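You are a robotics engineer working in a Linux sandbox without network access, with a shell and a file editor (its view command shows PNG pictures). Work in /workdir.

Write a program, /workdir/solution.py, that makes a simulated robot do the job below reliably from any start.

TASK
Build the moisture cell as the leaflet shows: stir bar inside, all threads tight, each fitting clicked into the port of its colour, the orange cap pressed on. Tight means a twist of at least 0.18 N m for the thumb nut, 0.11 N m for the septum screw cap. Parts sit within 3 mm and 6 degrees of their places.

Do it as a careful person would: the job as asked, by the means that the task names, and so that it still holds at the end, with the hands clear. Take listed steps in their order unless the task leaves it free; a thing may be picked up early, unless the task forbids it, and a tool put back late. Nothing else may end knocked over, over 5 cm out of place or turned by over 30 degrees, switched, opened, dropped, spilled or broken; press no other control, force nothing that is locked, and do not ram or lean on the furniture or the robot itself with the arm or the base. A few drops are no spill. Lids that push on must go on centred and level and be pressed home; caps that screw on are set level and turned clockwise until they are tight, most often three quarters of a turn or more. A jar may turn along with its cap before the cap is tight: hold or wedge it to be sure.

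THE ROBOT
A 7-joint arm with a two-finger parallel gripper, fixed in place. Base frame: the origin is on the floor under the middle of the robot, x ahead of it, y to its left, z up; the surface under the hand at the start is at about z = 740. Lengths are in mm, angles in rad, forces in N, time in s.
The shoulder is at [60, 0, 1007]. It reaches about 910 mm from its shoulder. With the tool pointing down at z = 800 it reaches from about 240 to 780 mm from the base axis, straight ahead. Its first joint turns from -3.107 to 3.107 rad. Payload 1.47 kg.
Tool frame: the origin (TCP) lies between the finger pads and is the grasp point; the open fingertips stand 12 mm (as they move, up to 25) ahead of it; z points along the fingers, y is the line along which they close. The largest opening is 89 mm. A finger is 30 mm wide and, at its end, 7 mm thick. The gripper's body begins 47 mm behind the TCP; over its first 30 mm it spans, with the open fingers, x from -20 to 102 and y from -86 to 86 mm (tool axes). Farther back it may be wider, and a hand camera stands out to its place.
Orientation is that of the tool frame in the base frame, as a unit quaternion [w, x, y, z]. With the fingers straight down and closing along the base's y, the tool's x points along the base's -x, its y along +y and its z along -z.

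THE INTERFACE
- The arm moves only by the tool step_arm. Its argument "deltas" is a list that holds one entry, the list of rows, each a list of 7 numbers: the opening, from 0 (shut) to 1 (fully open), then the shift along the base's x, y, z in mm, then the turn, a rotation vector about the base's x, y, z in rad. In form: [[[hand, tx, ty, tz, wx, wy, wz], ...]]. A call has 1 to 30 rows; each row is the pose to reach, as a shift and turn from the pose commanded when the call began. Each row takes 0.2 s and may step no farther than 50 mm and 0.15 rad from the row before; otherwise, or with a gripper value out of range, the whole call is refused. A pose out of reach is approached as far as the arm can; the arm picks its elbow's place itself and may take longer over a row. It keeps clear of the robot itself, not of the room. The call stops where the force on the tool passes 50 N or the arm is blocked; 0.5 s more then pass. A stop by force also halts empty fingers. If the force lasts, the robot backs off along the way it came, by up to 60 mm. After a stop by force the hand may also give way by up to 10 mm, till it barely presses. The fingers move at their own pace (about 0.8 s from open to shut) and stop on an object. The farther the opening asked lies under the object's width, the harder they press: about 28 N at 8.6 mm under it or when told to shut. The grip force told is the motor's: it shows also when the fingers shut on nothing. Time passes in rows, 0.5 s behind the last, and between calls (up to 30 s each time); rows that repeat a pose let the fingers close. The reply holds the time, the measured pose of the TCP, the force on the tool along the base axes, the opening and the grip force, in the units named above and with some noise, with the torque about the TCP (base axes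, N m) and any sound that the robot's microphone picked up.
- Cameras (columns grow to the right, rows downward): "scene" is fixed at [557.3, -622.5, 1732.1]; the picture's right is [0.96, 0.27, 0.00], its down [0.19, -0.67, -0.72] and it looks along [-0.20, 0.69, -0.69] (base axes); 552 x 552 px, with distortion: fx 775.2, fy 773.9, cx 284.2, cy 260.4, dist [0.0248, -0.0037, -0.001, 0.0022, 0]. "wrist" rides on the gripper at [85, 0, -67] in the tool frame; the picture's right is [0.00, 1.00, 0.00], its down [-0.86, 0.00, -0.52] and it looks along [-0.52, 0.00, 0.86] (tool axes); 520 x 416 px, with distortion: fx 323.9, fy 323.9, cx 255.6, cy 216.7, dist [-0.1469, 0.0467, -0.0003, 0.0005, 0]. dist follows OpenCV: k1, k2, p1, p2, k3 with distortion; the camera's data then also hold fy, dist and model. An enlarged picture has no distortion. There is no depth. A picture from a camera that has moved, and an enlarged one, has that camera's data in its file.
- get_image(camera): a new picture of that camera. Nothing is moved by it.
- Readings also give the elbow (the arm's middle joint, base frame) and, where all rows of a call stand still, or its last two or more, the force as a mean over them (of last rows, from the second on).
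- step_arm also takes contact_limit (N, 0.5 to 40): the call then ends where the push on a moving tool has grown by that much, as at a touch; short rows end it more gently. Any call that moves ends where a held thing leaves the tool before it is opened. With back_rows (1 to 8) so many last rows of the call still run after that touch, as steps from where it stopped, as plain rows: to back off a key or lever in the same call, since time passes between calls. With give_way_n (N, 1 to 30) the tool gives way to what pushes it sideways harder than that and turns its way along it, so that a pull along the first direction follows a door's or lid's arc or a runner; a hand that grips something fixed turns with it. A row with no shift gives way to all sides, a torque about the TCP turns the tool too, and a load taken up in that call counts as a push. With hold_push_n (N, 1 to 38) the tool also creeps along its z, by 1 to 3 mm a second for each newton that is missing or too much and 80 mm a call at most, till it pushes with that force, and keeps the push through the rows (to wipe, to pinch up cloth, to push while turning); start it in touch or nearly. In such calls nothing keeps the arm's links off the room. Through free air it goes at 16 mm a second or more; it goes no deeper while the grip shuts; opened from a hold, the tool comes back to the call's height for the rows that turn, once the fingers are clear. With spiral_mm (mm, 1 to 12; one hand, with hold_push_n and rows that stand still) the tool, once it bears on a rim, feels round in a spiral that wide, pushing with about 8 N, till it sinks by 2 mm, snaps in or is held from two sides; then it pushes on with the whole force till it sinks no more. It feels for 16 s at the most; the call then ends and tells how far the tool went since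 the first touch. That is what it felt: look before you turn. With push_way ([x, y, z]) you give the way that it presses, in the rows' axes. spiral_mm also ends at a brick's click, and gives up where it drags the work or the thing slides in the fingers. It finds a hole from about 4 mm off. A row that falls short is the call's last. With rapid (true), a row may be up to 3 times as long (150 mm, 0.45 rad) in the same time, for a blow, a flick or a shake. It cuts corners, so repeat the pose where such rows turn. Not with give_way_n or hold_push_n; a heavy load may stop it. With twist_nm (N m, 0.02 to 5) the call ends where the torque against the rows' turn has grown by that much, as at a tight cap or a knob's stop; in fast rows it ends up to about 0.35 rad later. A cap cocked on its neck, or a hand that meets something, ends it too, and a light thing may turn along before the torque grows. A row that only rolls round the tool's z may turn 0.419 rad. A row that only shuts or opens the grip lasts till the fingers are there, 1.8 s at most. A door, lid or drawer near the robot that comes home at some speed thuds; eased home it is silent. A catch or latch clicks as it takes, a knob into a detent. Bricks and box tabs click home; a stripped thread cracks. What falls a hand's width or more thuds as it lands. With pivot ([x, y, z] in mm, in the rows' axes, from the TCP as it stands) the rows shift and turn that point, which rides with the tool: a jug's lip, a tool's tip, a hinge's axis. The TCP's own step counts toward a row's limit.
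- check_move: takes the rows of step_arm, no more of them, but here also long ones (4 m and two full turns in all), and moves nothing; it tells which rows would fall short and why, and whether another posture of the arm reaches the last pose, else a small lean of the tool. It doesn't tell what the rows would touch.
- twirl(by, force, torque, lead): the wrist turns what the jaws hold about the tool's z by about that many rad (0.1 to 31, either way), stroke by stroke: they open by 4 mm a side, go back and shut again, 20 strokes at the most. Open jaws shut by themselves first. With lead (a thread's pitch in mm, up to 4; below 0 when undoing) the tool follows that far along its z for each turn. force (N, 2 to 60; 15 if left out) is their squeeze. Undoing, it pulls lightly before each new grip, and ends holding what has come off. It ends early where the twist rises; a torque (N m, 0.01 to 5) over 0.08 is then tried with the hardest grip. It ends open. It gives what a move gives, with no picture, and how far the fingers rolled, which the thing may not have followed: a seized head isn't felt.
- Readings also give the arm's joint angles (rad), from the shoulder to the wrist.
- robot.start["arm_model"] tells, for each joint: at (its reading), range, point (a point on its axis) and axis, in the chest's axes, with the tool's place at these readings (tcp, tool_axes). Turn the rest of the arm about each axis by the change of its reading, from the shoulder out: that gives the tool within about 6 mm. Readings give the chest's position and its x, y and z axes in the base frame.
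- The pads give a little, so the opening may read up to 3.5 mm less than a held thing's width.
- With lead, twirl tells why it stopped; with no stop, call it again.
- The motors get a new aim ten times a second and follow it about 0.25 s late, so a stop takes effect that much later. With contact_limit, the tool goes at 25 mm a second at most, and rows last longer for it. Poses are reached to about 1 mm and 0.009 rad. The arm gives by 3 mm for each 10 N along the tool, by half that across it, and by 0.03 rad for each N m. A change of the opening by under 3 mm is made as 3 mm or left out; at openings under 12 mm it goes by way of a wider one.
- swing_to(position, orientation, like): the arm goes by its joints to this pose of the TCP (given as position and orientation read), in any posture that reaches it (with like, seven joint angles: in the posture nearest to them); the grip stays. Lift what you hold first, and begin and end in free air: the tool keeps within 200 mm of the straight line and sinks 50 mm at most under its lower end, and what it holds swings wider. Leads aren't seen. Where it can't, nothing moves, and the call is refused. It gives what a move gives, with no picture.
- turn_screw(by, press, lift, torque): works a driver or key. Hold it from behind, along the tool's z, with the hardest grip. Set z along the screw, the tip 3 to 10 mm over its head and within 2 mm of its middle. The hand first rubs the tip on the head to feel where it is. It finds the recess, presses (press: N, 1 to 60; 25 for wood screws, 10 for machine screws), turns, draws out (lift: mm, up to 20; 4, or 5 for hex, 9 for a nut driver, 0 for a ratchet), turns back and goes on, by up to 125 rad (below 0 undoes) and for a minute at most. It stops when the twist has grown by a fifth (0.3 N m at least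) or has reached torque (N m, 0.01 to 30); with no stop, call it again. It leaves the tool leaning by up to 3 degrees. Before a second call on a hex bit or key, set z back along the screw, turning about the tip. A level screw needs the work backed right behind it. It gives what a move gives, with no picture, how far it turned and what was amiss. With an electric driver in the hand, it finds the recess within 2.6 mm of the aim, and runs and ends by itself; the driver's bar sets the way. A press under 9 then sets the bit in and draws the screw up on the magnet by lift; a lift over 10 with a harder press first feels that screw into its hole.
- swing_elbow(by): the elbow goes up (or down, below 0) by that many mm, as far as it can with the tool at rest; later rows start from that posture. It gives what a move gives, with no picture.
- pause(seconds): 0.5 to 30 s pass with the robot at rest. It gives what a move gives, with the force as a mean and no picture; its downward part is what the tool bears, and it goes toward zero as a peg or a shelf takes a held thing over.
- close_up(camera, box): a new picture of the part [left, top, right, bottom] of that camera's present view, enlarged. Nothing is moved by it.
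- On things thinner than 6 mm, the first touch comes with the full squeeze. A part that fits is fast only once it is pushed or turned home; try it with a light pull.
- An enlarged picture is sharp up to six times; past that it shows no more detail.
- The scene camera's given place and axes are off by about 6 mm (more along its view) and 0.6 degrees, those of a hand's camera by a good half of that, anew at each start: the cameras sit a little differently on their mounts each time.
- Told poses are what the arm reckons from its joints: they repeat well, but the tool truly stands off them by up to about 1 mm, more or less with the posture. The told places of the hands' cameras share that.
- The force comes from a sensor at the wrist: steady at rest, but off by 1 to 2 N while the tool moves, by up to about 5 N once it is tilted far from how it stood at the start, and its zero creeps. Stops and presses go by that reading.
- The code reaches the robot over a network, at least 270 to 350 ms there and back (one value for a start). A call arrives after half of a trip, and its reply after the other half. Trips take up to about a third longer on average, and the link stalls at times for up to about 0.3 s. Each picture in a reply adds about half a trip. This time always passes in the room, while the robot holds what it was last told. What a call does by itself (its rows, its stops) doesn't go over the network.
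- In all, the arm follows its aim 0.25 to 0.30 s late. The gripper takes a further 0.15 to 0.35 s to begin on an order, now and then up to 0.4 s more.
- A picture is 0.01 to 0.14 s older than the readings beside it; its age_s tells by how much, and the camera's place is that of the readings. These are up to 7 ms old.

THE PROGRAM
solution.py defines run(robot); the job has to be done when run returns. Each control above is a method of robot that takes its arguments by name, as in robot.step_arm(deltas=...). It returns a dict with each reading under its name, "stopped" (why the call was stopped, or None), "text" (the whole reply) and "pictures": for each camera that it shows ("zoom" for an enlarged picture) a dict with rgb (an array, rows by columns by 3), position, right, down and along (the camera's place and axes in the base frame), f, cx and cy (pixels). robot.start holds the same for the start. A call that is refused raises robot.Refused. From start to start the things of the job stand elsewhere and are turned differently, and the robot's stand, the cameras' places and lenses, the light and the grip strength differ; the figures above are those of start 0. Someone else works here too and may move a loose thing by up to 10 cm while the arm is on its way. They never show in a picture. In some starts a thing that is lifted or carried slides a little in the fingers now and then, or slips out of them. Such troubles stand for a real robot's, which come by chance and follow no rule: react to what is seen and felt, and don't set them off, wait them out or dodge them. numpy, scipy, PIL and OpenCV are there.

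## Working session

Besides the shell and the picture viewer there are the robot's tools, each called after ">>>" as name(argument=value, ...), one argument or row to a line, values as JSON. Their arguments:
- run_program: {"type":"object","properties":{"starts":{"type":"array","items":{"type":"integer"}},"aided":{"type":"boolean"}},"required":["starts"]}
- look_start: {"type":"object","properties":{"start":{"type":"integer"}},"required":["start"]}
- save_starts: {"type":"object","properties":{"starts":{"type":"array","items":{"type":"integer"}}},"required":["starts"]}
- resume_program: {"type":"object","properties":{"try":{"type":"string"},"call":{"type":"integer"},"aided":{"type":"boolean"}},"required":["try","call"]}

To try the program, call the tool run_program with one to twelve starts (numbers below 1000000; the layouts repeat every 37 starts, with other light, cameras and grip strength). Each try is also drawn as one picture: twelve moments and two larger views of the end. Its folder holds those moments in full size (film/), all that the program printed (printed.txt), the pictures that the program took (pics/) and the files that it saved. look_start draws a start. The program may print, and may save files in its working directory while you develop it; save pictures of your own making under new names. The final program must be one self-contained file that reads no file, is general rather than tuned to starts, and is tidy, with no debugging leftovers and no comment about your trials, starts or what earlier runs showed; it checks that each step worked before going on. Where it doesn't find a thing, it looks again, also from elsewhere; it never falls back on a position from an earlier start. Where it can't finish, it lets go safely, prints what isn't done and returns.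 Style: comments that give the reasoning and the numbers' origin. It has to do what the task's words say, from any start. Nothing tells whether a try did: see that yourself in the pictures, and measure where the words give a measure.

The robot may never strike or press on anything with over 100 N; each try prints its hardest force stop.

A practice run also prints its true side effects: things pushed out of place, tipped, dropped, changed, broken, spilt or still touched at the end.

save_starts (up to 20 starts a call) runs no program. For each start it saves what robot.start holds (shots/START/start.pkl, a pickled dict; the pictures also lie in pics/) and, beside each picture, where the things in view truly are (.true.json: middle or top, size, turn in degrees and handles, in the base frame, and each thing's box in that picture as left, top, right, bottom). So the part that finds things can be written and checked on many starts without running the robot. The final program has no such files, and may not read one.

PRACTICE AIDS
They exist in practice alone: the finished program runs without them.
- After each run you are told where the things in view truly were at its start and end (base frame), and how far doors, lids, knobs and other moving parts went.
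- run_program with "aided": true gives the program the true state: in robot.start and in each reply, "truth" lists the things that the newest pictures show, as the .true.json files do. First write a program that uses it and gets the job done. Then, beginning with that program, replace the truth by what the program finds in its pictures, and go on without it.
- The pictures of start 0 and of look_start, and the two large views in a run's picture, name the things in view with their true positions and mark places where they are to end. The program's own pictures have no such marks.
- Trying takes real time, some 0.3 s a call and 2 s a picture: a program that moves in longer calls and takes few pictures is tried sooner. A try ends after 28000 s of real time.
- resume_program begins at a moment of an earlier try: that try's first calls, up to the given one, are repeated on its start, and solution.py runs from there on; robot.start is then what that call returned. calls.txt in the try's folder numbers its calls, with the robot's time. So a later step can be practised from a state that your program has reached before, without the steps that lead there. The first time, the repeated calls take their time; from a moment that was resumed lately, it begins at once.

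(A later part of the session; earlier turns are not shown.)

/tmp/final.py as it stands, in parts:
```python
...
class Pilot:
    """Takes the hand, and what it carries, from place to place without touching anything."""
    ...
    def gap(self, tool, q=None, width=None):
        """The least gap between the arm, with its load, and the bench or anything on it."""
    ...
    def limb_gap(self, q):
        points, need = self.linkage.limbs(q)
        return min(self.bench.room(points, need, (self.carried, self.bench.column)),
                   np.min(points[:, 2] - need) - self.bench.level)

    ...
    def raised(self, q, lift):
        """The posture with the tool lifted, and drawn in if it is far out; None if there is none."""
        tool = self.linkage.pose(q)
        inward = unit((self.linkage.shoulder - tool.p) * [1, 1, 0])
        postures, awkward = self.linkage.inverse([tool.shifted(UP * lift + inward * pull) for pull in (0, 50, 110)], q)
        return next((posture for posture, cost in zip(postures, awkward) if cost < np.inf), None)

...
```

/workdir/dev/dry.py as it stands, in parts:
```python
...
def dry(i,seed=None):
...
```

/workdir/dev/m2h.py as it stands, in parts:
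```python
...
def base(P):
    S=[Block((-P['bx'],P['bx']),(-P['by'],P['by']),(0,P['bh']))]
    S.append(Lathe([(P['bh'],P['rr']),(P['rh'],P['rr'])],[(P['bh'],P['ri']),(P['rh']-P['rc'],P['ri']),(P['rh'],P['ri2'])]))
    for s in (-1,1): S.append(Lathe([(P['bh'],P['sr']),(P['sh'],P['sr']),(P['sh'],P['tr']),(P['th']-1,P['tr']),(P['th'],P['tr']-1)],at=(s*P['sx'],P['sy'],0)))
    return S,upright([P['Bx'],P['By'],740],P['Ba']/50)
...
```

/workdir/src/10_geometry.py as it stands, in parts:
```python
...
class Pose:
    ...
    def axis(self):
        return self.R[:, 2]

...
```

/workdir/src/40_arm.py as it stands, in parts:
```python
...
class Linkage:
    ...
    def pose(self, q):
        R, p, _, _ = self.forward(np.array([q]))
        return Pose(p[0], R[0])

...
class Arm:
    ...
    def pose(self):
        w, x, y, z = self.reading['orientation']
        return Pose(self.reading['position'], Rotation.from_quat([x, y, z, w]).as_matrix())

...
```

```bash
cd /workdir; cat src/80_eyes.py
```

```text
# ---------------------------------------------------------------- looking

SHIFTS = freedoms(np.eye(3))
LEVEL_SHIFTS = freedoms([EX, EY])


class Eyes:
    """Takes the hand camera round, and keeps the bench's record true."""

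    def __init__(self, pilot):
        self.pilot, self.arm, self.bench = pilot, pilot.arm, pilot.bench
        self.finder = Finder(self.bench)
        self.bench_colour = None
        self.lost = {}  # for each part whose place is unknown, the point where it was last

    def wide_view(self, point, yaws, distance=450):
        """The bench round a point, with wide open fingers; None if no such view is in reach."""
        self.pilot.set_jaws(FULL_OPEN)
        # With a pitch of 0.54 the camera looks straight down.
        poses = [self.arm.viewpoint(point, distance, yaw, pitch) for yaw in yaws for pitch in (0.54, 0.35, 0.7, 0.15)]
        return self.arm.look() if self.pilot.go_to_any(poses) else None

    def wide_views(self, stations, aside=0.0):
        """Views of places given in the base's frame, taken from the nearer end of the row on."""
        base = self.bench.base.pose
        points = [base([x, y, 0]) for x, y in stations]
        if norm(points[-1] - self.arm.pose.p) < norm(points[0] - self.arm.pose.p):
            points.reverse()
        views = [self.wide_view(point, [base.yaw + math.pi / 2 + aside]) for point in points]
        return [view for view in views if view]

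    def first_glances(self):
        yield View(self.arm.robot.start['pictures']['scene'])
        shoulder = self.arm.linkage.shoulder * [1, 1, 0] + UP * self.bench.level
        for way in bearing(self.arm.pose.p - shoulder) + np.array([0, 0.7, -0.7, -1.4, -2.1]):
            if view := self.wide_view(shoulder + heading(way) * 480, [way], 480):
                yield view
                yield View(self.arm.call('get_image', camera='scene')['pictures']['scene'])

    def get_bearings(self):
        """Finds the base and the leaflet, calibrates the hand camera on the base, and finds all else."""
        arm, bench = self.arm, self.bench
        bench.base.pose = next(filter(None, map(self.finder.find_base, self.first_glances())), None)
        if bench.base.pose is None:
            raise Trouble('the base was not found')
        # The fingers hide all but the middle 240 mm of the near side, so the stations are 220 apart.
        views = self.wide_views([(x, -35) for x in (-330, -110, 110, 330)])
        if len(views) < 2:
            raise Trouble('the bench could not be surveyed')
        base = bench.base.pose
        nearest = min(views, key=lambda view: norm(view.eye - base.p))
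        guesses = [base.turned(turn(UP * yaw), base.p) for yaw in (-0.04, 0, 0.04)]
        base = fit([nearest], BASE.solids, search(nearest, BASE.solids, None, guesses, 35)[0], LEVEL_MOVES, (4, 2))[0]
        bench.base.pose = base
        self.finder.find_leaflet(views)
        arm.mount, bench.base.pose, agreement = calibrate(views + self.views_round_base(), base)
        if agreement < 0.5:
            raise Trouble('the hand camera could not be calibrated')
        bench.level = bench.base.pose.p[2] - BASE_SINK
        self.finder.find_leaflet(views)
        for view in views:
            view.balance(bench.shapes())
        self.bench_colour = np.median([np.median(view.bench_colour.reshape(-1, 3), axis=0) for view in views], axis=0)
        self.finder.find_area(views)
        things = bench.parts[:10] + bench.stands + bench.parts[10:]
        self.identify(things, views, 1)
        rounds = self.rounds(views)
        while not all(thing.pose for thing in things) and (views := next(rounds, None)):
            self.identify(things, views)

    def views_round_base(self):
        """Close views of the base's ring and studs from all sides, upright and leaning."""
        arm, base = self.arm, self.bench.base.pose
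        marks = base(np.vstack([solid.corners() for solid in BASE_MARKS]))
        outward = bearing(base.p - arm.linkage.shoulder)
        return [arm.look(marks, 15) for aside, pitch in ((-2.4, 0.1), (-1.4, 0.8), (0, 0.1), (1.4, 0.8), (2.4, 0.1))
                if self.pilot.go_to_any([arm.viewpoint(base([0, 10, 75]), distance, outward + aside, pitch)
                                         for distance in (215, 250, 290)])]

    def identify(self, things, views, ways=4):
        """Looks in some views for those of the things that are missing, resting in up to so many ways."""
        for thing in things:
            if thing.pose is None:
                self.finder.find(thing, views, thing.kind.rests[:max(ways, 2 * (thing.kind is SIEVE))])

    def rounds(self, views=(), point=None):
        """Gives sets of wide views: one round a point, if there is one, then rows over the bench from other sides."""
        if point is not None:
            point = point * [1, 1, 0] + UP * self.bench.level
            outward = bearing(point - self.arm.linkage.shoulder)
            if view := self.wide_view(point, outward + np.array([0, 0.8, -0.8]), 380):
                view.balance(self.bench.shapes())
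                yield [view]
        for stations, aside in (([(x, -110) for x in (-400, -200, 0, 200, 400)], 0.0),
                                ([(x, 110) for x in (-330, -110, 110, 330)], 0.5),
                                ([(x, 0) for x in (-420, -210, 0, 210, 420)], -0.7)):
            fresh = self.wide_views(stations, aside)
            for view in fresh:
                view.balance(self.bench.shapes())
            views = [*views[-4:], *fresh]
            yield views

    def find_again(self, thing):
        """Looks for a part that isn't where it was: first round that place, then all over the bench.

        One that has fallen, or seems to be just where it was missed, may lean on something and is studied."""
        fell, likely, studied = thing in self.lost, None, []
        point, thing.pose = thing.middle if thing.pose else self.lost.get(thing), None
        if (lift := self.bench.level + 150 - self.arm.pose.p[2]) > 0:
            self.arm.shift(UP * lift)  # well over the part, wherever it now is
        for views in self.rounds(point=point):
            hunch = self.finder.find(thing, views, thing.kind.rests)
            if thing.pose and not fell and (point is None or norm((thing.middle - point)[:2]) > 12):
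                break
            likely, thing.pose = likely or thing.pose, None
            for place, radius in ((hunch and hunch(thing.kind.middle), 35), (point, 70)):
                if thing.pose is None and place is not None and not any(
                        norm((place - other)[:2]) + radius < wide + 20 for other, wide in studied):
                    studied.append((place, radius))
                    self.study(thing, place, radius)
            if thing.pose:
                break
        thing.pose = thing.pose or likely
        if thing.pose is None:
            raise Trouble(f'the {thing.kind.name} was not found')
        self.lost.pop(thing, None)

    def study(self, thing, point, radius):
        """Looks from three sides for a part that has fallen within a radius of a point."""
        self.pilot.set_jaws(FULL_OPEN)
        point, reach, views = np.array([*point[:2], self.bench.level + 15]), radius + thing.kind.size, []
        for _ in self.stations(point + [heading(spin) * radius / 2 for spin in SPINS[::2]], 170 + reach, (), 0.1):
            views.append(self.close_up(point[None], reach, ()))
            views[-1].balance(self.bench.shapes())
        if len(views) > 1:
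            self.finder.find_fallen(thing, views, point, radius)
        for other in self.bench.parts if thing.pose else ():
            if (other is not thing and other.pose and self.bench.clearance(other.kind, other.pose) < 1
                    and norm(other.middle - thing.middle) < other.kind.size + thing.kind.size + 20):
                self.finder.recheck(other, views)

    def covered(self, tool, points, skip):
        """The share of some points that things hide from the camera while the tool is at a pose."""
        eye = self.arm.camera_at(tool).p
        return np.mean(np.any([hidden(place.local(points), place.local(eye), solids)
                               for solids, place in self.bench.shapes(skip)], axis=0))

    def stations(self, points, distance, skip, pitch=-0.15, used=()):
        """Goes to see some points from three sides, less the directions that are used up; the clearest views first.

        Far out, or beside the leaflet, the views have to differ in pitch instead."""
        arm, used = self.arm, list(used)
        ranked = [(self.covered(tool, points, skip) + abs(extra), tool) for extra in (0, -0.5, 0.5)
                  for yaw in SPINS[::2] for tool in [arm.viewpoint(points.mean(0), distance, yaw, pitch + extra)]]
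        poses = [tool for _, tool in sorted(ranked, key=lambda pair: pair[0])]
        while len(used) < 3:
            poses = [tool for tool in poses if all(angle_between(arm.camera_at(tool).axis, way) > 0.45 for way in used)]
            if not poses or not self.pilot.go_to_any(poses):
                return
            used.append(arm.camera_at(arm.pose).axis)
            yield

    def close_up(self, points, border, skip):
        """An enlarged picture of some points, with all things but those to skip as screens."""
        view = self.arm.look(points, border)
        view.bench_colour = self.bench_colour
        middle = np.mean(points, axis=0)
        view.screens = self.bench.screens(view.eye, middle, np.linalg.norm(points - middle, axis=1).max(), skip)
        return view

    def inspect(self, thing):
        """Measures a loose part from close by; gives its pose, or None if it isn't within 12 mm."""
        kind, pose = thing.kind, thing.pose
        view = self.close_up(pose(husk(kind)), 18, (thing,))
        view.balance(self.bench.shapes())
        turns = leans(pose) or kind.period
        guesses = [pose.turned(turn(UP * yaw), thing.middle) for yaw in (np.linspace(-0.24, 0.24, 9) if turns else [0])]
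        pose, _ = search(view, kind.solids, kind.skin, guesses, 12, 0.35)
        pose, share = fit([view], kind.solids, pose, LEVEL_MOVES if turns else LEVEL_SHIFTS)
        score = evidence([view], kind.solids, kind.skin, pose, 0.8)
        note('inspect', kind.name, pose.p - thing.pose.p, share, score, show=(view, kind.solids, pose))
        return pose if score > 0.2 and share > 0.36 else None

    def sight(self, host, view):
        """How far from its recorded place a fixed thing appears: the arm's own error differs from posture
        to posture, by about 0.5 mm. Nought if the picture doesn't tell."""
        solids = BASE_MARKS if host.kind is BASE else host.kind.solids
        found, _ = search(view, solids, None, [host.pose], 2.0, 0.3)
        found, share = fit([view], solids, found, SHIFTS, (1.0, 0.6, 0.4, 0.3), (1, 1, 10))
        drift = (found.p - host.pose.p) * [1, 1, 0]
        note('sight', host.kind.name, found.p - host.pose.p, share, show=(view, solids, found))
        return drift if share > 0.45 and norm(drift) < 2.5 else np.zeros(3)

    def in_hand(self, view):
        """The carried part's pose in tool axes as a picture shows it, and how well its edges fit.

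        The pads keep it in their middle plane, so it can slide and swing in that but hardly otherwise."""
        kind, tool = self.pilot.carried.kind, view.tool
        x, y, z = tool.R.T
        pose, moves = tool * self.pilot.seat, freedoms([x, y, z], [x, y, z])
        firm = 0.3 if kind in (LID, RING) else 20
        stiffness, fits = (0.3, 1, 0.3, firm, 0.3, firm), []
        # Parts slide down; the soft ring may also creep up between the pads.
        for slide, swing in itertools.product((0, 3, 7, -3, -7) if kind is RING else (0, 3, 7), (0, 0.1, -0.1)):
            guess = pose.turned(turn(y * swing), tool(UP * 15)).shifted(-UP * slide)
            found, share = fit([view], kind.solids, guess, moves, (2, 1.2, 0.7, 0.4, 0.3), stiffness)
            fits.append((share - 0.008 * abs(slide) - 0.2 * abs(swing), found))
        share, pose = max(fits, key=lambda pair: pair[0])
        note('in hand', (tool.inverse() * pose).p - self.pilot.seat.p,
             rotvec_of((tool.inverse() * pose).R @ self.pilot.seat.R.T), share, show=(view, kind.solids, pose))
        return tool.inverse() * pose, share

    def stations_round(self, thing, pose):
        """Goes to look at a part on the cell from three sides, beginning where it is if the view is good."""
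        arm, middle = self.arm, pose(thing.kind.middle)
        camera, used = arm.camera_at(arm.pose), []
        ray = middle - camera.p
        if arm.pose.axis[2] < -0.85 and norm(ray) < 260 and angle_between(camera.axis, ray) < 0.5:
            used.append(unit(ray))
            yield
        yield from self.stations(pose(husk(thing.kind)), 215, (thing,), used=used)

    def on_cell(self, thing, goal, host):
        """The pose in which a part stands at or over its place, from where the hand is; None if it isn't seen."""
        kind = thing.kind
        view = self.close_up(goal(husk(kind)), 20, (thing, host))
        view.screens.append((kind.solids, goal))
        goal = goal.shifted(self.sight(host, view))
        view.screens = self.bench.screens(view.eye, goal(kind.middle), kind.size + 15, (thing,))
        # One picture hardly tells height from distance, but the small parts have next to no sideways play.
        sideways = 1 if kind in (GLASS, RING, LID) else 30
        poses = [fit([view], kind.solids, goal.shifted(UP * height), SHIFTS, (1.5, 0.8, 0.4, 0.3),
                     (sideways, sideways, 0.01))[0] for height in (0, 3, 6, 9, 13)]
        # Through the screw cap's hole the septum shows.
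        skin = [np.char.replace(kind.skin[0], 'black', 'red'), kind.skin[1]] if kind is SCREW_CAP else kind.skin
        # Much of a part is hidden once it is built in, so what is in sight has to do.
        scores = [score * min(1, share / 0.2)
                  for _, score, share in (sweep(view, kind.solids, skin, pose, 0.4, 0.2) for pose in poses)]
        pose = poses[int(np.argmax(scores))]
        note('on cell', kind.name, pose.p - goal.p, np.array(scores), show=(view, kind.solids, pose))
        return pose if max(scores) > 0.2 else None

    def bar_in_glass(self, glass):
        """Looks straight down into the glass; gives the pose of the stir bar on its floor, or None."""
        arm, floor = self.arm, glass.pose(UP * (GLASS_FLOOR + BAR.radius))
        for yaw in arm.pose.yaw + np.array([0, 1.6, -1.6]):
            if self.pilot.go_to_any([arm.viewpoint(floor, 250, yaw + aside, 0.54) for aside in (0, 0.5, -0.5, 1, -1)]):
                view = self.close_up(floor[None], 32, (glass,))
                view.screens = []
                lying = Pose(-EX * BAR.middle[2], turn(EY * math.pi / 2))
                pose, _ = search(view, BAR.solids, None, [upright(floor, spin) * lying for spin in SPINS[:12]], 18)
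                pose, share = fit([view], BAR.solids, pose, LEVEL_MOVES)
                note('bar', pose(BAR.middle) - floor, share, evidence([view], BAR.solids, None, pose, 0.4),
                     show=(view, BAR.solids, pose))
                if share > 0.5:
                    return pose
        return None
```

```bash
cd /workdir; cat src/85_hands.py
```

```text
# ---------------------------------------------------------------- handling

class Hands:
    """Takes parts up, brings them to their places, and presses and screws them home."""

    def __init__(self, eyes):
        self.eyes, self.pilot, self.arm, self.bench = eyes, eyes.pilot, eyes.arm, eyes.bench
        self.hold, self.origin = None, None  # how the carried part is held, and the approach that took it
        self.plain = False  # whether the carried part showed plainly in the fingers when it was taken
        self.doubted = set()  # the parts that were once let go again because they looked wrong in the fingers

    @property
    def load(self):
        """The pose of the carried part."""
        return self.arm.pose * self.pilot.seat

    @property
    def holding(self):
        """The pads give by up to 3.5 mm; empty fingers go on to the opening asked, 8 mm or more under the width."""
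        return self.arm.width > self.hold.width - 4.5

    def check_hold(self):
        if not self.holding:
            raise Trouble(f'the {self.pilot.carried.kind.name} slipped out of the fingers')

    def feel_down(self, distance, limit=4.0, stride=5.0):
        """Sinks till it has gone so far or the push has grown by the limit; gives how much was left to go."""
        end = self.arm.pose.p[2] - distance
        self.arm.shift(-UP * distance, stride=stride, contact_limit=limit)
        return self.arm.pose.p[2] - end

    def push(self, force, point, home):
        """Pushes down through a point, harder and harder, till it clicks, the tool has sunk to the height
        `home` or the force is reached; then takes the load off. Side forces would jam a plug, so each step
        also undoes those that it feels."""
        arm = self.arm
        for _ in range(16):
            if arm.clicked or arm.pose.p[2] < home or arm.wrench[2] > force - 1.5:
                break
            arm.bear(min(max(arm.wrench[2], 0) + 6, force), point)
        note('pushed', arm.pose.p[2] - home, arm.wrench, arm.clicked)
        arm.bear(0, point)

    def feel_round(self):
        """Finds an opening on whose rim the carried part has caught."""
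        self.arm.rows(np.zeros((2, 6)), hold_push_n=8, spiral_mm=3, push_way=[0, 0, -1])
        self.arm.bear(0, self.load.p)

    def take(self, thing, hold, taking):
        """Grasps a part after a close look at it. If it has moved, records that and tells so with False."""
        arm, pilot = self.arm, self.pilot
        thing.pose = taking.pose
        pilot.set_jaws(taking.opening)
        tool, points = thing.pose * hold.tool, thing.pose(husk(thing.kind))
        above = tool.shifted(UP * pilot.headroom(tool, 10))
        lookouts = [above.shifted(-tool.axis * back) for back in (30, 15, 0)]
        postures, awkward = arm.linkage.inverse(lookouts, taking.posture)
        k = next((k for k in (0, 1) if awkward[k] < np.inf and pilot.gap(lookouts[k], postures[k]) > 8), 2)
        hidden_from_lookout = self.eyes.covered(lookouts[k], points, (thing,)) > 0.4
        if hidden_from_lookout:
            next(self.eyes.stations(points, 215, (thing,), 0.1), None)
        else:
            pilot.travel(lookouts[k], taking.posture)
        pose = self.eyes.inspect(thing)
        if pose is None:
            self.eyes.find_again(thing)
            return False
        moved = np.linalg.norm(pose(husk(thing.kind)) - points, axis=1).max()
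        thing.pose, tool = pose, pose * hold.tool
        if moved > 4 or (moved > 1.2 and np.isinf(source(pilot, thing).tightness([tool], taking.opening)[0])):
            return False
        if hidden_from_lookout:
            pilot.travel(lookouts[k], taking.posture)
        self.origin = Approach(pose, taking.posture, taking.opening)
        self.close_on(thing, hold, tool, above.p[2] - tool.p[2])
        # The part can have been moved since the close look, and yet have come between the fingers.
        _, share = self.eyes.in_hand(self.eyes.close_up(self.load(husk(thing.kind)), 12, ()))
        self.plain = share > 0.45 and thing.kind is not BAR
        if share < 0.35 and thing not in self.doubted:
            self.doubted.add(thing)
            self.let_go(taking.opening, pose)
            return False
        return True

    def close_on(self, thing, hold, tool, height):
        """Comes down from a height to a tool pose, and shuts the fingers on the part there."""
        arm, tip = self.arm, UP * tips_ahead(hold.width)
        arm.move(tool.shifted(UP * height))
        arm.settle(tool.shifted(UP * height), tip, 0.7)
        left = self.feel_down(arm.pose.p[2] - tool.p[2])
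        if left > 2.5:
            self.pilot.blocked.append(tool)
            raise Trouble(f'the fingers met something on their way to the {thing.kind.name}')
        arm.settle(tool.shifted(UP * max(left, 0)), tip, 0.7)
        arm.grip(max(hold.width - 10, 0) if hold.width > 22 else 0)
        if not -4.5 < arm.width - hold.width < 2:
            self.pilot.blocked.append(tool)
            arm.grip(self.origin.opening)
            raise Trouble(f'the fingers did not close on the {thing.kind.name}')
        # Shutting has drawn the part into the middle between the pads.
        seat = arm.pose.inverse() * thing.pose
        anchor = hold.tool(tip)
        self.pilot.carried, self.pilot.seat, self.hold = thing, seat.shifted(-EY * seat(anchor)[1]), hold
        thing.pose = None

    def carry(self, placing, height, host=None):
        """Carries the part to a height over the pose that an approach gives, and looks how it sits in the
        fingers. Gives that pose as the same picture has it, so that the camera's errors cancel."""
        pilot, kind = self.pilot, self.pilot.carried.kind
        tool = (placing.pose * pilot.seat.inverse()).shifted(UP * height)
        pilot.travel(tool, placing.posture)
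        self.check_hold()
        view = self.eyes.close_up(np.vstack([self.load(husk(kind)), placing.pose(husk(kind))]), 15, (host,))
        seat, share = self.eyes.in_hand(view)
        if share > 0.45:
            # A swing of under 0.025 rad is within the fit's scatter.
            swung = norm(rotvec_of(seat.R @ pilot.seat.R.T)) > 0.025 or kind is LID
            pilot.seat = seat if swung else pilot.seat.shifted(seat(kind.middle) - pilot.seat(kind.middle))
        elif share < 0.3 and self.plain and pilot.carried not in self.doubted:
            self.doubted.add(pilot.carried)
            self.lay_aside()
            raise Trouble(f'the {kind.name} has swung round in the fingers')
        if host is None or kind is LID:  # the lid hides the studs
            return placing.pose
        view.screens.append((kind.solids, self.load))
        return placing.pose.shifted(self.eyes.sight(host, view))

    def aim(self, goal, height, point=(0, 0, 0)):
        """Brings a point of the carried part exactly over its goal; tells whether nothing was in the way."""
        tool = goal.shifted(UP * height) * self.pilot.seat.inverse()
        if self.arm.move(tool, 5, contact_limit=7):
            return False
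        self.arm.settle(tool, self.pilot.seat(point), 0.3)
        self.arm.tare()
        return True

    def left(self, goal):
        """How far the carried part still stands over its goal."""
        self.check_hold()
        return self.load.p[2] - goal.p[2]

    def let_go(self, opening, pose):
        """Opens the fingers on a part that then rests in a pose, and rises clear of it."""
        arm, pilot, thing = self.arm, self.pilot, self.pilot.carried
        arm.grip(opening)
        for left in reversed(range(3)):
            pilot.carried, thing.pose = None, pose
            arm.shift(UP * 12, stride=2.5)  # rubber rides up with a pad at a quick start
            self.rise()
            if thing.kind is not RING or not self.clinging(thing):
                return
            if left:
                self.peel_off(pose)
        arm.grip(0)
        raise Trouble(f'the {thing.kind.name} clings to a finger')

    def clinging(self, thing):
        """Whether a part that was let go has come up with one of the pads; then it counts as carried again."""
        pilot, seat, aside = self.pilot, self.pilot.seat, (self.arm.width - self.hold.width) / 2
        view = self.eyes.close_up(self.load(husk(thing.kind)), 15, (thing,))
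        for side in (1, -1, 0):
            pilot.carried, pilot.seat = thing, seat.shifted(EY * side * aside)
            pilot.seat, share = self.eyes.in_hand(view)
            if share > 0.5:
                thing.pose = None
                return True
        pilot.carried = None
        return False

    def peel_off(self, pose):
        """Lays a clinging part down in a pose and leans the hand, which draws the pad's corners off it in turn."""
        arm = self.arm
        self.aim(upright(pose.p, self.load.yaw), 12)
        self.feel_down(12, stride=2.5)
        # The pad's lower corner, 14 mm from its middle, stays at its height.
        leaning = [arm.pose.turned(turn(arm.pose.R[:, 1] * lean), arm.pose(UP * tips_ahead(arm.width))).shifted(UP * 5)
                   for lean in (0.4, -0.4)]
        self.pilot.carried = None
        arm.move(max(leaning, key=lambda tool: self.pilot.gap(tool.shifted(UP * 10))), 1.5, contact_limit=4)

    def rise(self):
        self.pilot.rise(max(30, self.pilot.headroom(self.arm.pose, 24)))

    def set_down(self, placing):
        """Sets the carried part on the bench, or back into the stand that it came from."""
        points = placing.pose(husk(self.pilot.carried.kind))
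        entry = next((lift for lift in range(0, 80, 4) if self.bench.room(points + UP * lift, 0) > 0), 0)
        self.carry(placing, entry + 25)
        self.aim(placing.pose, entry + 6)
        self.feel_down(entry + 9, stride=2.5)
        self.let_go(placing.opening, placing.pose)

    def lay_aside(self):
        """Lowers a part that hangs in the fingers in some unknown way till it touches the open bench, and lets go."""
        arm, thing = self.arm, self.pilot.carried
        reach, tips = 2 * thing.kind.size, tips_ahead(self.hold.width)
        if self.pilot.go_to_any([tool_down(spot + UP * (tips + reach), arm.pose.yaw + spin)
                                 for spot in free_spots(self.pilot, self.eyes.finder, thing) for spin in SPINS[::6]]):
            self.feel_down(arm.pose.p[2] - tips - self.bench.level - 2, stride=2.5)
            self.eyes.lost[thing] = arm.pose.p
            arm.grip(self.origin.opening)
            self.pilot.carried = None
            arm.shift(UP * (reach + 30), stride=10)

    def shove(self, thing, tool, posture, shift):
        """Slides a part over the bench with the shut fingers, which come down behind it at a tool pose."""
        arm = self.arm
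        self.pilot.set_jaws(0)
        above = tool.shifted(UP * self.pilot.headroom(tool, 10))
        self.pilot.travel(above, posture)
        arm.settle(above, UP * tips_ahead(0), 0.7)
        self.pilot.blocked.append(tool)  # should the part stay where it is, the next try is another one
        if self.feel_down(arm.pose.p[2] - tool.p[2]) < 2.5:
            start = arm.pose.p
            arm.shift(shift + unit(shift) * 4, stride=5, contact_limit=6)
            arm.shift(-unit(shift) * 3)
            self.eyes.lost[thing], thing.pose = thing.middle + arm.pose.p - start, None
        self.rise()

    def press(self, thing, pose):
        """Presses a part home from above with the shut fingertips: harder than the pads' friction would allow."""
        arm, kind = self.arm, thing.kind
        site = Site(self.pilot, kind, pose, (thing,), (0,))
        tips = UP * (kind.height + tips_ahead(0))
        holds = [Hold(tool_down(tips + EX * aside, 0), 0, 0) for aside in (0, 4, -4, 7, -7)]
        hold, coming = next(((hold, coming) for hold in holds if (coming := site.approach(hold)).pose), (None, None))
        if hold is None:
            raise Trouble(f'there is no room to press on the {kind.name}')
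        self.pilot.set_jaws(0)
        above = (coming.pose * hold.tool).shifted(UP * 16)
        self.pilot.travel(above, coming.posture)
        arm.settle(above, UP * tips_ahead(0), 0.7)
        arm.tare()
        self.feel_down(19, stride=2.5)
        # The stiffest push fits take 45 N, and the robot stops itself at 50.
        self.push(45, pose(UP * kind.height), above.p[2] - 19)
        self.rise()

    def twirl(self, angle, lead, torque):
        """Turns a threaded part clockwise; gives how far, and whether the twist rose to the torque."""
        reply = self.arm.call('twirl', by=angle, force=15, torque=torque, lead=lead)
        self.arm.opening = self.arm.width + 0.3
        return abs(reply['fingers rolled']), 'torque asked' in (reply['stopped'] or '')
```

```bash
cd /workdir; cat src/90_build.py
```

```text
# ---------------------------------------------------------------- the leaflet's steps

class Step:
    """A part, its seat in the frame of the thing that takes it, and how far it travels inside that thing.

    rim: the height over its seat at which the close fit begins, if that is less than the entry.
    thread: pitch in mm and the twist to ask for in N m. snaps: it clicks home under a push."""

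    def __init__(self, thing, host, seat, entry, rim=None, thread=None, snaps=False):
        self.thing, self.host, self.seat, self.entry, self.rim = thing, host, seat, entry, rim or entry
        self.thread, self.snaps = thread, snaps
        self.inserted = False  # the part stands at or over its seat, with the hand off it
        self.fast = False  # it has been heard to click, or felt to be tight
        self.pressed_again = False
        self.secures = None  # the step before, if its part lies loose till this one is done

    @property
    def goal(self):
        return self.host.pose * self.seat


def leaflet_steps(bench):
    base, part = bench.base, bench.part
    glass, lid, tube = part(GLASS), part(LID), part(TUBE)
    nuts = [thing for thing in bench.parts if thing.kind is NUT]

    def plug(kind, colour):
        length = kind.grip[1]
        return Step(part(kind), lid, Pose(PORTS[colour] + UP * (PORT_TOP - length)), length, PLUG_LENGTH, snaps=True)

    # The twists are 1.4 times those that count as tight, to allow for the sensor and the pads' give.
    return [Step(glass, base, Pose(UP * (BASE_TOP - BASE_SINK)), 10.5),
            # The fingers reach no deeper into the glass than to 26 mm over its foot.
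            Step(part(BAR), glass, Pose([-BAR.middle[2], 0, 26], turn(EY * math.pi / 2)), 50),
            Step(part(RING), glass, Pose(UP * (GLASS.height - 9)), 9),
            Step(lid, base, Pose(UP * (STUD_SHOULDER - BASE_SINK)), 19.5),
            *(Step(nut, base, Pose(stud + UP * (STUD_SHOULDER + LID_TOP - BASE_SINK)), 9.5, thread=(1.0, 0.25))
              for nut, stud in zip(nuts, STUDS)),
            Step(part(SEPTUM), lid, Pose(UP * (NECK_TOP - 8)), 8),
            Step(part(SCREW_CAP), lid, Pose(UP * (NECK_TOP - 9)), 18, 9.5, (2.0, 0.16)),
            plug(TUBE, 'orange'),
            Step(part(SIEVE), tube, Pose(UP * 20), 45.5),
            Step(part(CAP), tube, Pose(UP * 57), 20, 9, snaps=True),
            plug(DOSER, 'blue'), plug(ELECTRODE, 'black'), plug(STOPPER, 'yellow'), plug(DRAIN, 'green')]


class Build:
    """Goes through the steps, checks each, and mends what goes wrong."""

    def __init__(self, robot):
        self.arm = Arm(robot)
        self.bench = Bench(self.arm.linkage.shoulder)
        self.pilot = Pilot(self.arm, self.bench)
        self.eyes = Eyes(self.pilot)
        self.hands = Hands(self.eyes)
        self.to_do = leaflet_steps(self.bench)
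        for before, step in itertools.pairwise(self.to_do):
            step.secures = None if before.thread or before.snaps else before
        self.seen = set()  # the steps whose parts were seen in place since anything last went amiss

    def build(self):
        self.persist(self.eyes.get_bearings, 3)
        while self.to_do:
            step = self.to_do[0]
            if step.thing.kind in (GLASS, LID):
                self.clear_site()
            self.persist(lambda: self.carry_out(step), 7)
            self.to_do.pop(0)
            note('DONE', step.thing.kind.name)

    def persist(self, action, attempts):
        """Tries an action till it goes through, each time with an empty hand."""
        for left in reversed(range(attempts)):
            try:
                self.empty_hand()
                return action()
            except (Trouble, ValueError) as trouble:  # a fit to a useless picture may break down in a ValueError
                if not left:
                    raise
                print(f'Trying again: {trouble}.')
                self.seen.clear()
                note('TROUBLE', trouble)

    def empty_hand(self):
        """Puts a part that is still held back where it came from, or notes where it was lost."""
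        hands, thing = self.hands, self.pilot.carried
        if thing:
            self.arm.grip(self.arm.opening)
            if hands.holding:
                hands.set_down(hands.origin)
            else:
                pose, self.pilot.carried = hands.load, None
                self.eyes.lost[thing] = pose(thing.kind.middle)

    def clear_site(self):
        """Moves away the parts that the hand could no longer get at when their turn comes."""
        bench, poses, hemmed_in = self.bench, {step.thing: step.thing.pose for step in self.to_do}, []
        for step in self.to_do:
            thing = step.thing
            if (thing.pose and step is not self.to_do[0] and thing.kind.rests[0] != 'racked' and thing.kind.radius < 20
                    and BASE.hull.distance(bench.base.pose.local(thing.middle)) < 110
                    and not any(ways_out(self.pilot, thing, rest) for rest in parking_rests(thing))):
                hemmed_in.append(thing)
            thing.pose = step.goal
        for thing, pose in poses.items():
            thing.pose = pose
        for thing in hemmed_in:
            # What can't be moved now is tried again in its turn.
            with contextlib.suppress(Trouble):
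                self.persist(lambda: self.park(thing), 2)

    def park(self, thing, step=None, make_room=True):
        """Moves a part to the open bench; if it can't be got at, its nearest neighbour goes first."""
        note('park', thing.kind.name)
        self.seen.clear()
        for _ in range(6):
            if thing.pose is None:
                self.eyes.find_again(thing)
            if move := self.best_parking(thing, step):
                if self.hands.take(thing, move.hold, move.taking):
                    self.hands.set_down(move.placing)
                    thing.pose = self.bench.dropped(thing.kind, thing.pose)
                    return
            elif push := shoving(self.pilot, self.eyes.finder, thing):
                note('drag', push[0].p, push[0].axis, push[2])
                self.hands.shove(thing, *push)
            elif make_room and (neighbours := self.neighbours(thing)):
                self.park(neighbours[0], make_room=False)
            else:
                break
        raise Trouble(f'the fingers can not get at the {thing.kind.name}')

    def best_parking(self, thing, step):
        """A move to the open bench; with a step given, one after which the part is easy to take for that step."""
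        costs = {}
        for move in itertools.islice(parkings(self.pilot, self.eyes.finder, thing), 12 if step else 1):
            onward = step and self.way_in(step, self.bench.dropped(thing.kind, move.placing.pose))
            costs[move] = onward.hold.cost + onward.taking.cost + onward.placing.cost if onward else math.inf
            if onward and onward.taking.cost < 0.8:
                break
        return min(costs, key=costs.get, default=None)

    def neighbours(self, thing):
        """The parts still to be built in that lie within 80 mm of one, the nearest first."""
        points = thing.pose(husk(thing.kind))
        gaps = {step.thing: step.thing.kind.hull.distance(step.thing.pose.local(points)).min() for step in self.to_do
                if step.thing is not thing and step.thing.pose and not step.inserted}
        return sorted((other for other in gaps if gaps[other] < 80), key=gaps.get)

    def way_in(self, step, pose, last_resort=False):
        """The best move that takes a step's part from a pose straight to its place, or None."""
        # The fingers go inside the glass, with the bar and with the ring.
        end = destination(self.pilot, step.thing, step.goal, (step.host,) if step.host.kind is GLASS else ())
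        end.tight = last_resort
        return best_move(holds_for(step.thing.kind, pose, step.goal), source(self.pilot, step.thing, pose), end,
                         16 if last_resort else 12)

    def fetch(self, step):
        """Takes a part in a hold with which it can be built in, by way of the open bench if need be.
        Gives the approach to its place."""
        thing, parked = step.thing, False
        for _ in range(5):
            if thing.pose is None:
                self.eyes.find_again(thing)
            if step.secures and step.secures not in self.seen and norm((thing.pose.p - step.goal.p)[:2]) > 30:
                self.carry_out(step.secures)
            move = self.way_in(step, thing.pose) or (self.way_in(step, thing.pose, True) if parked else None)
            note('plan', thing.kind.name, move and (move[0].cost, move[1].cost, move[2].cost, move[0].tool.axis, move[0].tool(UP * tips_ahead(move[0].width))))
            if move is None:
                self.park(thing, step)
                parked = True
            elif self.hands.take(thing, move.hold, move.taking):
                return move.placing
        raise Trouble(f'the {thing.kind.name} could not be taken')

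    def carry_out(self, step):
        thing = step.thing
        if step.secures and not step.secures.inserted:
            self.carry_out(step.secures)
        # A part that slipped out over its place may have fallen into it.
        if thing in self.eyes.lost and norm((self.eyes.lost[thing] - step.goal(thing.kind.middle))[:2]) < 30:
            self.look_at(step)
        if not step.inserted:
            self.insert(step)
        if step.thread and not step.fast:
            self.tighten(step)
        if step.snaps and not step.fast:
            self.arm.clicked = False
            self.hands.press(thing, step.goal)
            step.fast = self.arm.clicked
        height = self.look_at(step)
        if height is None:
            raise Trouble(f'the {thing.kind.name} is not at its place')
        if height > 2.5 or (step.snaps and not step.fast):
            # A push fit is pressed once more before it is taken out and put in afresh.
            step.inserted, step.fast = step.snaps and not step.pressed_again, False
            step.pressed_again = step.inserted
            raise Trouble(f'the {thing.kind.name} is not home and stands {height:.0f} mm over its seat')
        self.seen.add(step)

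    def look_at(self, step):
        """Looks for a part at its place and records what is seen; gives its height over its seat, or None."""
        thing, goal, eyes = step.thing, step.goal, self.eyes
        thing.pose, heights = goal, []
        if thing.kind is BAR:
            thing.pose = eyes.bar_in_glass(step.host)
            heights = [0.0] if thing.pose else []
        else:
            # Bad news is believed only when further looks bear it out.
            for _ in eyes.stations_round(thing, goal):
                if pose := eyes.on_cell(thing, goal, step.host):
                    heights.append(pose.p[2] - goal.p[2])
                    if heights[-1] < 2:
                        break
            if heights and min(heights) > 2.5:
                thing.pose = goal.shifted(UP * min(heights))
        step.inserted = bool(heights)
        if heights:
            eyes.lost.pop(thing, None)
        else:
            thing.pose, step.fast = None, False
            eyes.lost.setdefault(thing, goal(thing.kind.middle))
        return min(heights, default=None)

    def insert(self, step):
        """Brings a part to its place and takes it as far home as the hold allows."""
        hands, kind = self.hands, step.thing.kind
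        placing = self.fetch(step)
        self.arm.clicked = step.fast = False
        for _ in range(3):
            goal = hands.carry(placing, step.entry + 15, step.host)
            if self.lower(step, goal):
                break
        else:
            self.pilot.blocked.append(placing.pose * hands.hold.tool)
            raise Trouble(f'the {kind.name} does not go in')
        if step.thread:
            self.start_thread(step, goal)
        else:
            step.fast = step.snaps and self.arm.clicked
            step.inserted = True
            hands.let_go(placing.opening, step.goal)

    def lower(self, step, goal):
        """Lowers the carried part into its place; tells whether it went in. If not, it is lifted out again."""
        arm, hands = self.arm, self.hands
        if not hands.aim(goal, step.entry + 3):
            return False
        if step.thing.kind is BAR:
            return hands.feel_down(hands.left(goal)) < 15
        if step.entry > step.rim + 20 and hands.feel_down(step.entry - step.rim) < 3:
            # A thin tail goes in first, with room to spare; it is the plug that needs the aim.
            hands.aim(goal, step.rim + 3, UP * (step.entry - step.rim))
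        # Threads and the ramps of clicks begin well over the seat, but past the rim.
        past_rim = step.rim - 1.3
        enough = past_rim if step.thread else past_rim - 2 if step.snaps else 2.0
        for second_try in (False, True):
            if second_try:
                hands.feel_round()
                note('spiral', hands.left(goal), arm.wrench, arm.clicked)
            hands.feel_down(hands.left(goal) + 2, stride=2.5 if step.rim < 30 else 3.5)
            left = hands.left(goal)
            note('touch', left, arm.wrench)
            if left < past_rim and not step.thread and (step.snaps or left > 1):
                # The pads' friction bears 26 N; if the tool sinks past the seat, the part slides in them.
                hands.push(26 if step.snaps else 8, goal.p, arm.pose.p[2] - left + (-2.5 if step.snaps else 1))
            if hands.left(goal) < enough:
                return True
        # A part that sticks is in after all; pulling harder would lift what it sticks in.
        left = hands.left(goal)
        return left < step.entry and bool(arm.shift(UP * (step.entry + 3 - left), stride=5, contact_limit=6))

    def start_thread(self, step, goal):
        """Gives a nut or cap its first turn with the grip that brought it, so that it can't tip on its thread."""
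        left, (pitch, torque) = self.hands.left(goal), step.thread
        step.thing.pose, self.pilot.carried, step.inserted = goal, None, True
        rolled, _ = self.hands.twirl(2 * math.pi, pitch, torque)
        self.run_down(step, goal, left - rolled * pitch / (2 * math.pi))

    def run_down(self, step, goal, left):
        """Turns a threaded part that stands between the open fingers, `left` mm over its seat, till it is tight."""
        arm, kind, (pitch, torque) = self.arm, step.thing.kind, step.thread
        for _ in range(5):
            # The part may have slid in the fingers on its way, so each round begins with the pads well down on it.
            tips = kind.grip[1] + 1.5 + max(left, 0)
            arm.settle(Pose(goal(UP * (tips + tips_ahead(kind.grip[0]))), arm.pose.R), within=0.6)
            rolled, step.fast = self.hands.twirl(20, pitch, torque)
            left -= rolled * pitch / (2 * math.pi)
            note('twirled', left, step.fast)
            if step.fast:
                break
        self.hands.rise()
        if not step.fast:
            raise Trouble(f'the {kind.name} did not get tight')

    def tighten(self, step):
        """Comes back to a threaded part that stands on its thread."""
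        kind, goal = step.thing.kind, step.goal
        left = self.look_at(step)
        if left is None:
            raise Trouble(f'the {kind.name} is not at its place')
        hold = holds_for(kind, goal, goal)[0]
        coming = destination(self.pilot, step.thing, goal).approach(hold)
        if coming.pose is None:
            raise Trouble(f'there is no room to turn the {kind.name}')
        self.pilot.set_jaws(coming.opening)
        above = (coming.pose * hold.tool).shifted(UP * (max(left, 0) + 25))
        self.pilot.travel(above, coming.posture)
        if self.hands.feel_down(25) > 2.5:
            raise Trouble(f'the fingers met something on their way to the {kind.name}')
        self.run_down(step, goal, left)

    def withdraw(self):
        """Leaves the hand empty, open and well above the bench."""
        for _ in range(2):
            with contextlib.suppress(Trouble):
                self.empty_hand()
        with contextlib.suppress(Trouble):
            self.arm.shift(UP * self.pilot.headroom(self.arm.pose, 39))
            if not self.pilot.carried:
                self.pilot.set_jaws(FULL_OPEN)


def run(robot):
    build = Build(robot)
    try:
        build.build()
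        print('The moisture cell is built.')
    except Exception as trouble:  # whatever it was, the hand has to end empty and clear
        print(f'Stopped: {trouble}. Not done: ' + ', '.join(step.thing.kind.name for step in build.to_do) + '.')
    build.withdraw()
```

```bash
cd /workdir/dev; cat t65.py; cat dry.py | head -150; grep FAIL /tmp/shA.txt /tmp/shB.txt | cut -c1-700
```

```text
from dry import *
import dry
_sw=Fake.swing_to
def sw(s,position,orientation,like):
    Q=np.linspace(s.q,like,5); fold=np.maximum(np.abs(Q[:,2])-.3,0)*np.maximum(Q[:,3]-2.6,0)
    if fold.max()>0.2: OUT.append('FOLD %.2f'%fold.max())
    if fold.max()>0.3: raise s.Refused('fold')
    return _sw(s,position,orientation,like)
Fake.swing_to=sw
for seed in range(int(sys.argv[1]),int(sys.argv[2])):
    dry.dry([0,1,2,3,4,5,6,7,8,9,11,12,13][seed%13],seed)
# dry run of the whole build with a kinematic stand-in for the robot
from tools import *
import copy, traceback
OUT=[]
def note(*a,show=None):
    if a[0] in('TROUBLE','park','drag'): OUT.append(' '.join(map(str,a)))
    if a[0]=='plan' and a[2] and VERB: OUT.append('%s %.1f+%.1f'%(a[1][:3]+a[1][-3:],a[2][0],a[2][1]))
VERB=0
load_src(globals())
cal=pk('cal.pkl')
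class Fake:
    class Refused(Exception): pass
    def __init__(s,start):
        s.start=start; s.L=Linkage(start); s.q=np.array(start['joint angles']); s.pose=s.L.pose(s.q); s.w=88.7; s.n=0; s.heard=''
    def audit(s,pose,w):
        B=s.B; b=B.bench
        if b.base.pose is None: return
        pts=pose(hand_points(round(w))[0]); c=B.pilot.carried
        for what,P in (('hand',pts),)+((('load',pose(B.pilot.seat(husk(c.kind)))),) if c else ()):
            for t in b.things():
                if t is c or norm(t.middle-pose.p)>t.kind.size+220: continue
                own=t.pose.local(P)
                if t.kind.hull.distance(own).min()>0: continue
                g=min(so.distance(own).min() for so in t.kind.solids)
                cur=B.to_do[0] if B.to_do else None
                if g<-0.3 and not (what=='load' and (t in b.stands or cur and (t is cur.host or t.kind in (RING,GLASS,SEPTUM,LID,SIEVE) and cur.host.kind in (BASE,LID,TUBE) and g>-4))) and not (cur and t is cur.thing and g>-3.5):
                    m='HIT %s/%s in %s'%(what,t.kind.name,cur and cur.thing.kind.name)
                    if not any(o.startswith(m) for o in OUT): OUT.append(m+' %.1f'%g)
    def reply(s,stopped=None,**k):
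        s.audit(s.pose,s.w)
        x,y,z,w=Rotation.from_matrix(s.pose.R).as_quat(); s.n+=1; h,s.heard=s.heard,''
        return dict({'position':s.pose.p.tolist(),'orientation':[w,x,y,z],'joint angles':s.q.tolist(),'width':s.w,'wrist_force':[0,0,0],'torque':[0,0,0],'stopped':stopped,'text':h},**k)
    def step_arm(s,deltas,**o):
        rows=np.array(deltas[0]); assert len(rows)<=30
        d=np.diff(np.vstack([np.zeros(6),rows[:,1:]]),axis=0); assert np.linalg.norm(d[:,:3],axis=1).max()<=50 and np.linalg.norm(d[:,3:],axis=1).max()<=.15
        p0=s.pose
        for r in rows[[len(rows)//2,-1]]:
            want=Pose(p0.p+r[1:4],turn(r[4:])@p0.R); (q,),(c,)=s.L.inverse([want],s.q)
            if c==np.inf:
                e=norm(s.L.pose(q).p-want.p)
                if e>2: OUT.append('SHORT %s by %.0f'%(s.B.to_do[0].thing.kind.name if s.B.to_do else '',e)); want=s.L.pose(q)
            s.q,s.pose=q,want; s.audit(want,s.w)
        w=rows[-1,0]*89
        if s.grasp and w<s.grasp: w=s.grasp
        else: s.grasp=0
        s.w=w
        return s.reply()
    grasp=0
    def swing_to(s,position,orientation,like):
        for q in np.linspace(s.q,like,7)[1:-1]: s.audit(s.L.pose(q),s.w)
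        s.q=np.array(like); s.pose=s.L.pose(s.q); return s.reply()
    def twirl(s,by,**k): s.w=s.B.hands.hold.width+12; s.grasp=0; return s.reply('torque asked' if by>10 else None,**{'fingers rolled':by})
class V: screens=[]
Eyes.close_up=lambda s,*a:V()
Eyes.inspect=lambda s,t:t.pose
Eyes.in_hand=lambda s,v:(s.pilot.seat,1)
Eyes.sight=lambda s,h,v:np.zeros(3)
Eyes.on_cell=lambda s,t,g,h:g
Hands.clinging=lambda s,t:False
def _bar(s,g):
    floor=g.pose(UP*8)
    if not s.pilot.go_to_any([s.arm.viewpoint(floor,250,s.arm.pose.yaw+a,.54) for a in (0,.5,-.5,1,-1)]): OUT.append('nobarview')
    return upright(floor)*Pose(-EX*12.5,turn(EY*math.pi/2))
Eyes.bar_in_glass=_bar
def _push(s,f,p,home):
    if f>30 or s.arm.robot.snap: s.arm.clicked=True
Hands.push=_push
_co=Hands.close_on
def _co2(s,thing,hold,tool,h):
    r=s.arm.robot; g=s.arm.grip
    def grip(o): r.grasp=hold.width; g(o)
    s.arm.grip=grip
    try: _co(s,thing,hold,tool,h)
    finally: s.arm.grip=g
Hands.close_on=_co2
_sh=Hands.shove
def _sh2(s,thing,tool,posture,shift):
    old=thing.pose; _sh(s,thing,tool,posture,shift); thing.pose=old.shifted(shift); s.eyes.lost.pop(thing)
Hands.shove=_sh2
def world(i):
    f=f'/workdir/dev/worlds/{i}.pkl'
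    S=pk(f); return S
def dry(i,seed=None):
    S=world(i); r=Fake(S['start']); B=Build(r); r.B=B; r.snap=0; b=B.bench
    def gb():
        B.arm.mount=Pose(*S['mount']); b.level=S['level']; B.eyes.finder.area=S['area']
        for t,p in zip([b.base,b.leaflet]+b.stands+b.parts,S['poses']): t.pose=p and Pose(*p)
        if seed is not None: shuffle(B,np.random.default_rng(seed))
    B.eyes.get_bearings=gb
    OUT.clear(); t=time.time()
    try: B.build(); B.withdraw(); res='ok'
    except Trouble as e: res='FAIL %s'%e
    except Exception: res=traceback.format_exc()
    print(i,seed,res,r.n,'calls %.0fs'%(time.time()-t),'|','; '.join(OUT),flush=True)
    return B
def shuffle(B,rng):
    b=B.bench; base=b.base.pose; sh=B.arm.linkage.shoulder
    loose=[t for t in b.parts if t.kind.rests[0]!='racked']; old={t:t.pose for t in loose}
    for t in loose: t.pose=None
    for t in sorted(loose,key=lambda t:-t.kind.radius):
        rest='lying' if t.kind in (BAR,TUBE,STOPPER) else 'upright'
        while True:
            p=base([rng.uniform(-420,420),rng.uniform(-165,130),0]); pose=b.resting(t.kind,rest,p,rng.uniform(0,6.3))
            if 300<norm((p-sh)[:2])<735 and B.eyes.finder.inside(p)>t.kind.radius+10 and b.room(pose(husk(t.kind)),0)>14: break
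        t.pose=pose
if __name__=='__main__':
    VERB='-v' in sys.argv
    for a in sys.argv[1:]:
        if a!='-v': i,_,s=a.partition(':'); dry(int(i),int(s) if s else None)
/tmp/shA.txt:1 521 FAIL no clear way was found 245 calls 46s | park drying tube; HIT hand/glass cell in stir bar -10.4; HIT hand/glass cell in seal ring -4.2; TROUBLE no clear way was found; TROUBLE no clear way was found; TROUBLE no clear way was found; TROUBLE no clear way was found; TROUBLE no clear way was found; TROUBLE no clear way was found
/tmp/shA.txt:3 536 FAIL the fingers can not get at the stir bar 89 calls 707s | park stir bar; drag [656.22 384.84 765.48] [ 0.  0. -1.] [ 22.26 -20.11   0.  ]; HIT hand/stir bar in glass cell -1.9; drag [677.43 366.49 765.48] [ 0.  0. -1.] [ 17.82 -24.14   0.  ]; SHORT glass cell by 3; drag [707.42 346.37 767.77] [ 0.16  0.12 -0.98] [ 17.82 -24.14   0.  ]; park dosing tip; drag [721.74 318.47 767.77] [ 0.1   0.17 -0.98] [ 25.81 -15.29   0.  ]; drag [750.11 306.2  767.77] [ 0.15  0.13 -0.98] [ 20.14 -22.24   0.  ]; TROUBLE the fingers can not get at the stir bar; park stir bar; park drying tube; park stir bar; TROUBLE the fingers can not get at the stir bar; park stir bar; TROUBLE the finger
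```

```bash
cd /workdir/dev; cat > t70.py <<'E'
from dry import *
import dry
_r=Pilot.route
def r(s,a,b):
    try: return _r(s,a,b)
    except Trouble:
        print('route fail',s.B.to_do[0].thing.kind.name if hasattr(s,'B') else '', 'carried',s.carried and s.carried.kind.name)
        print(a.round(2),b.round(2)); 
        for q in (a,b):
            P=s.linkage.pose(q); print(P.p.round(),P.axis.round(2),s.gap(P),s.limb_gap(q),[ (l,None if (x:=s.raised(q,l)) is None else round(s.gap(s.linkage.pose(x),x))) for l in (35,70,140,240)])
        print(''.join(traceback.format_stack()[-6:-1]))
        print('base',s.bench.base.pose.p,s.bench.base.pose.yaw,'leaflet',s.bench.leaflet.pose.p)
        raise SystemExit
Pilot.route=r
dry.dry(1,521)
E
time python t70.py
```

```text
route fail  carried drying tube
[ 0.45  0.41 -0.59  2.17  0.67  0.29  2.65] [ 0.01  0.53  0.    1.62  0.78  1.9  -2.46]
[ 618. -102.  831.] [ 0.38 -0.07 -0.92] 27.62166080567816 40.0 [(35, 40), (70, 40), (140, None), (240, None)]
[471. 186. 959.] [-0.65  0.65 -0.38] 26.712169511292174 40.0 [(35, 40), (70, 40), (140, 40), (240, None)]
  File "/workdir/src/90_build.py", line 69, in <lambda>
    self.persist(lambda: self.carry_out(step), 7)
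  File "/workdir/src/90_build.py", line 186, in carry_out
    self.insert(step)
  File "/workdir/src/90_build.py", line 233, in insert
    goal = hands.carry(placing, step.entry + 15, step.host)
  File "/workdir/src/85_hands.py", line 113, in carry
    pilot.travel(tool, placing.posture)
  File "/workdir/src/50_bench.py", line 137, in travel
    for a, b in itertools.pairwise(self.route(start, posture if end is None else end)):

base [428.73 200.44 740.84] -1.5707788166648091 leaflet [633.92 250.16 740.84]
real	0m22.968s
user	0m22.861s
sys	0m0.056s
```

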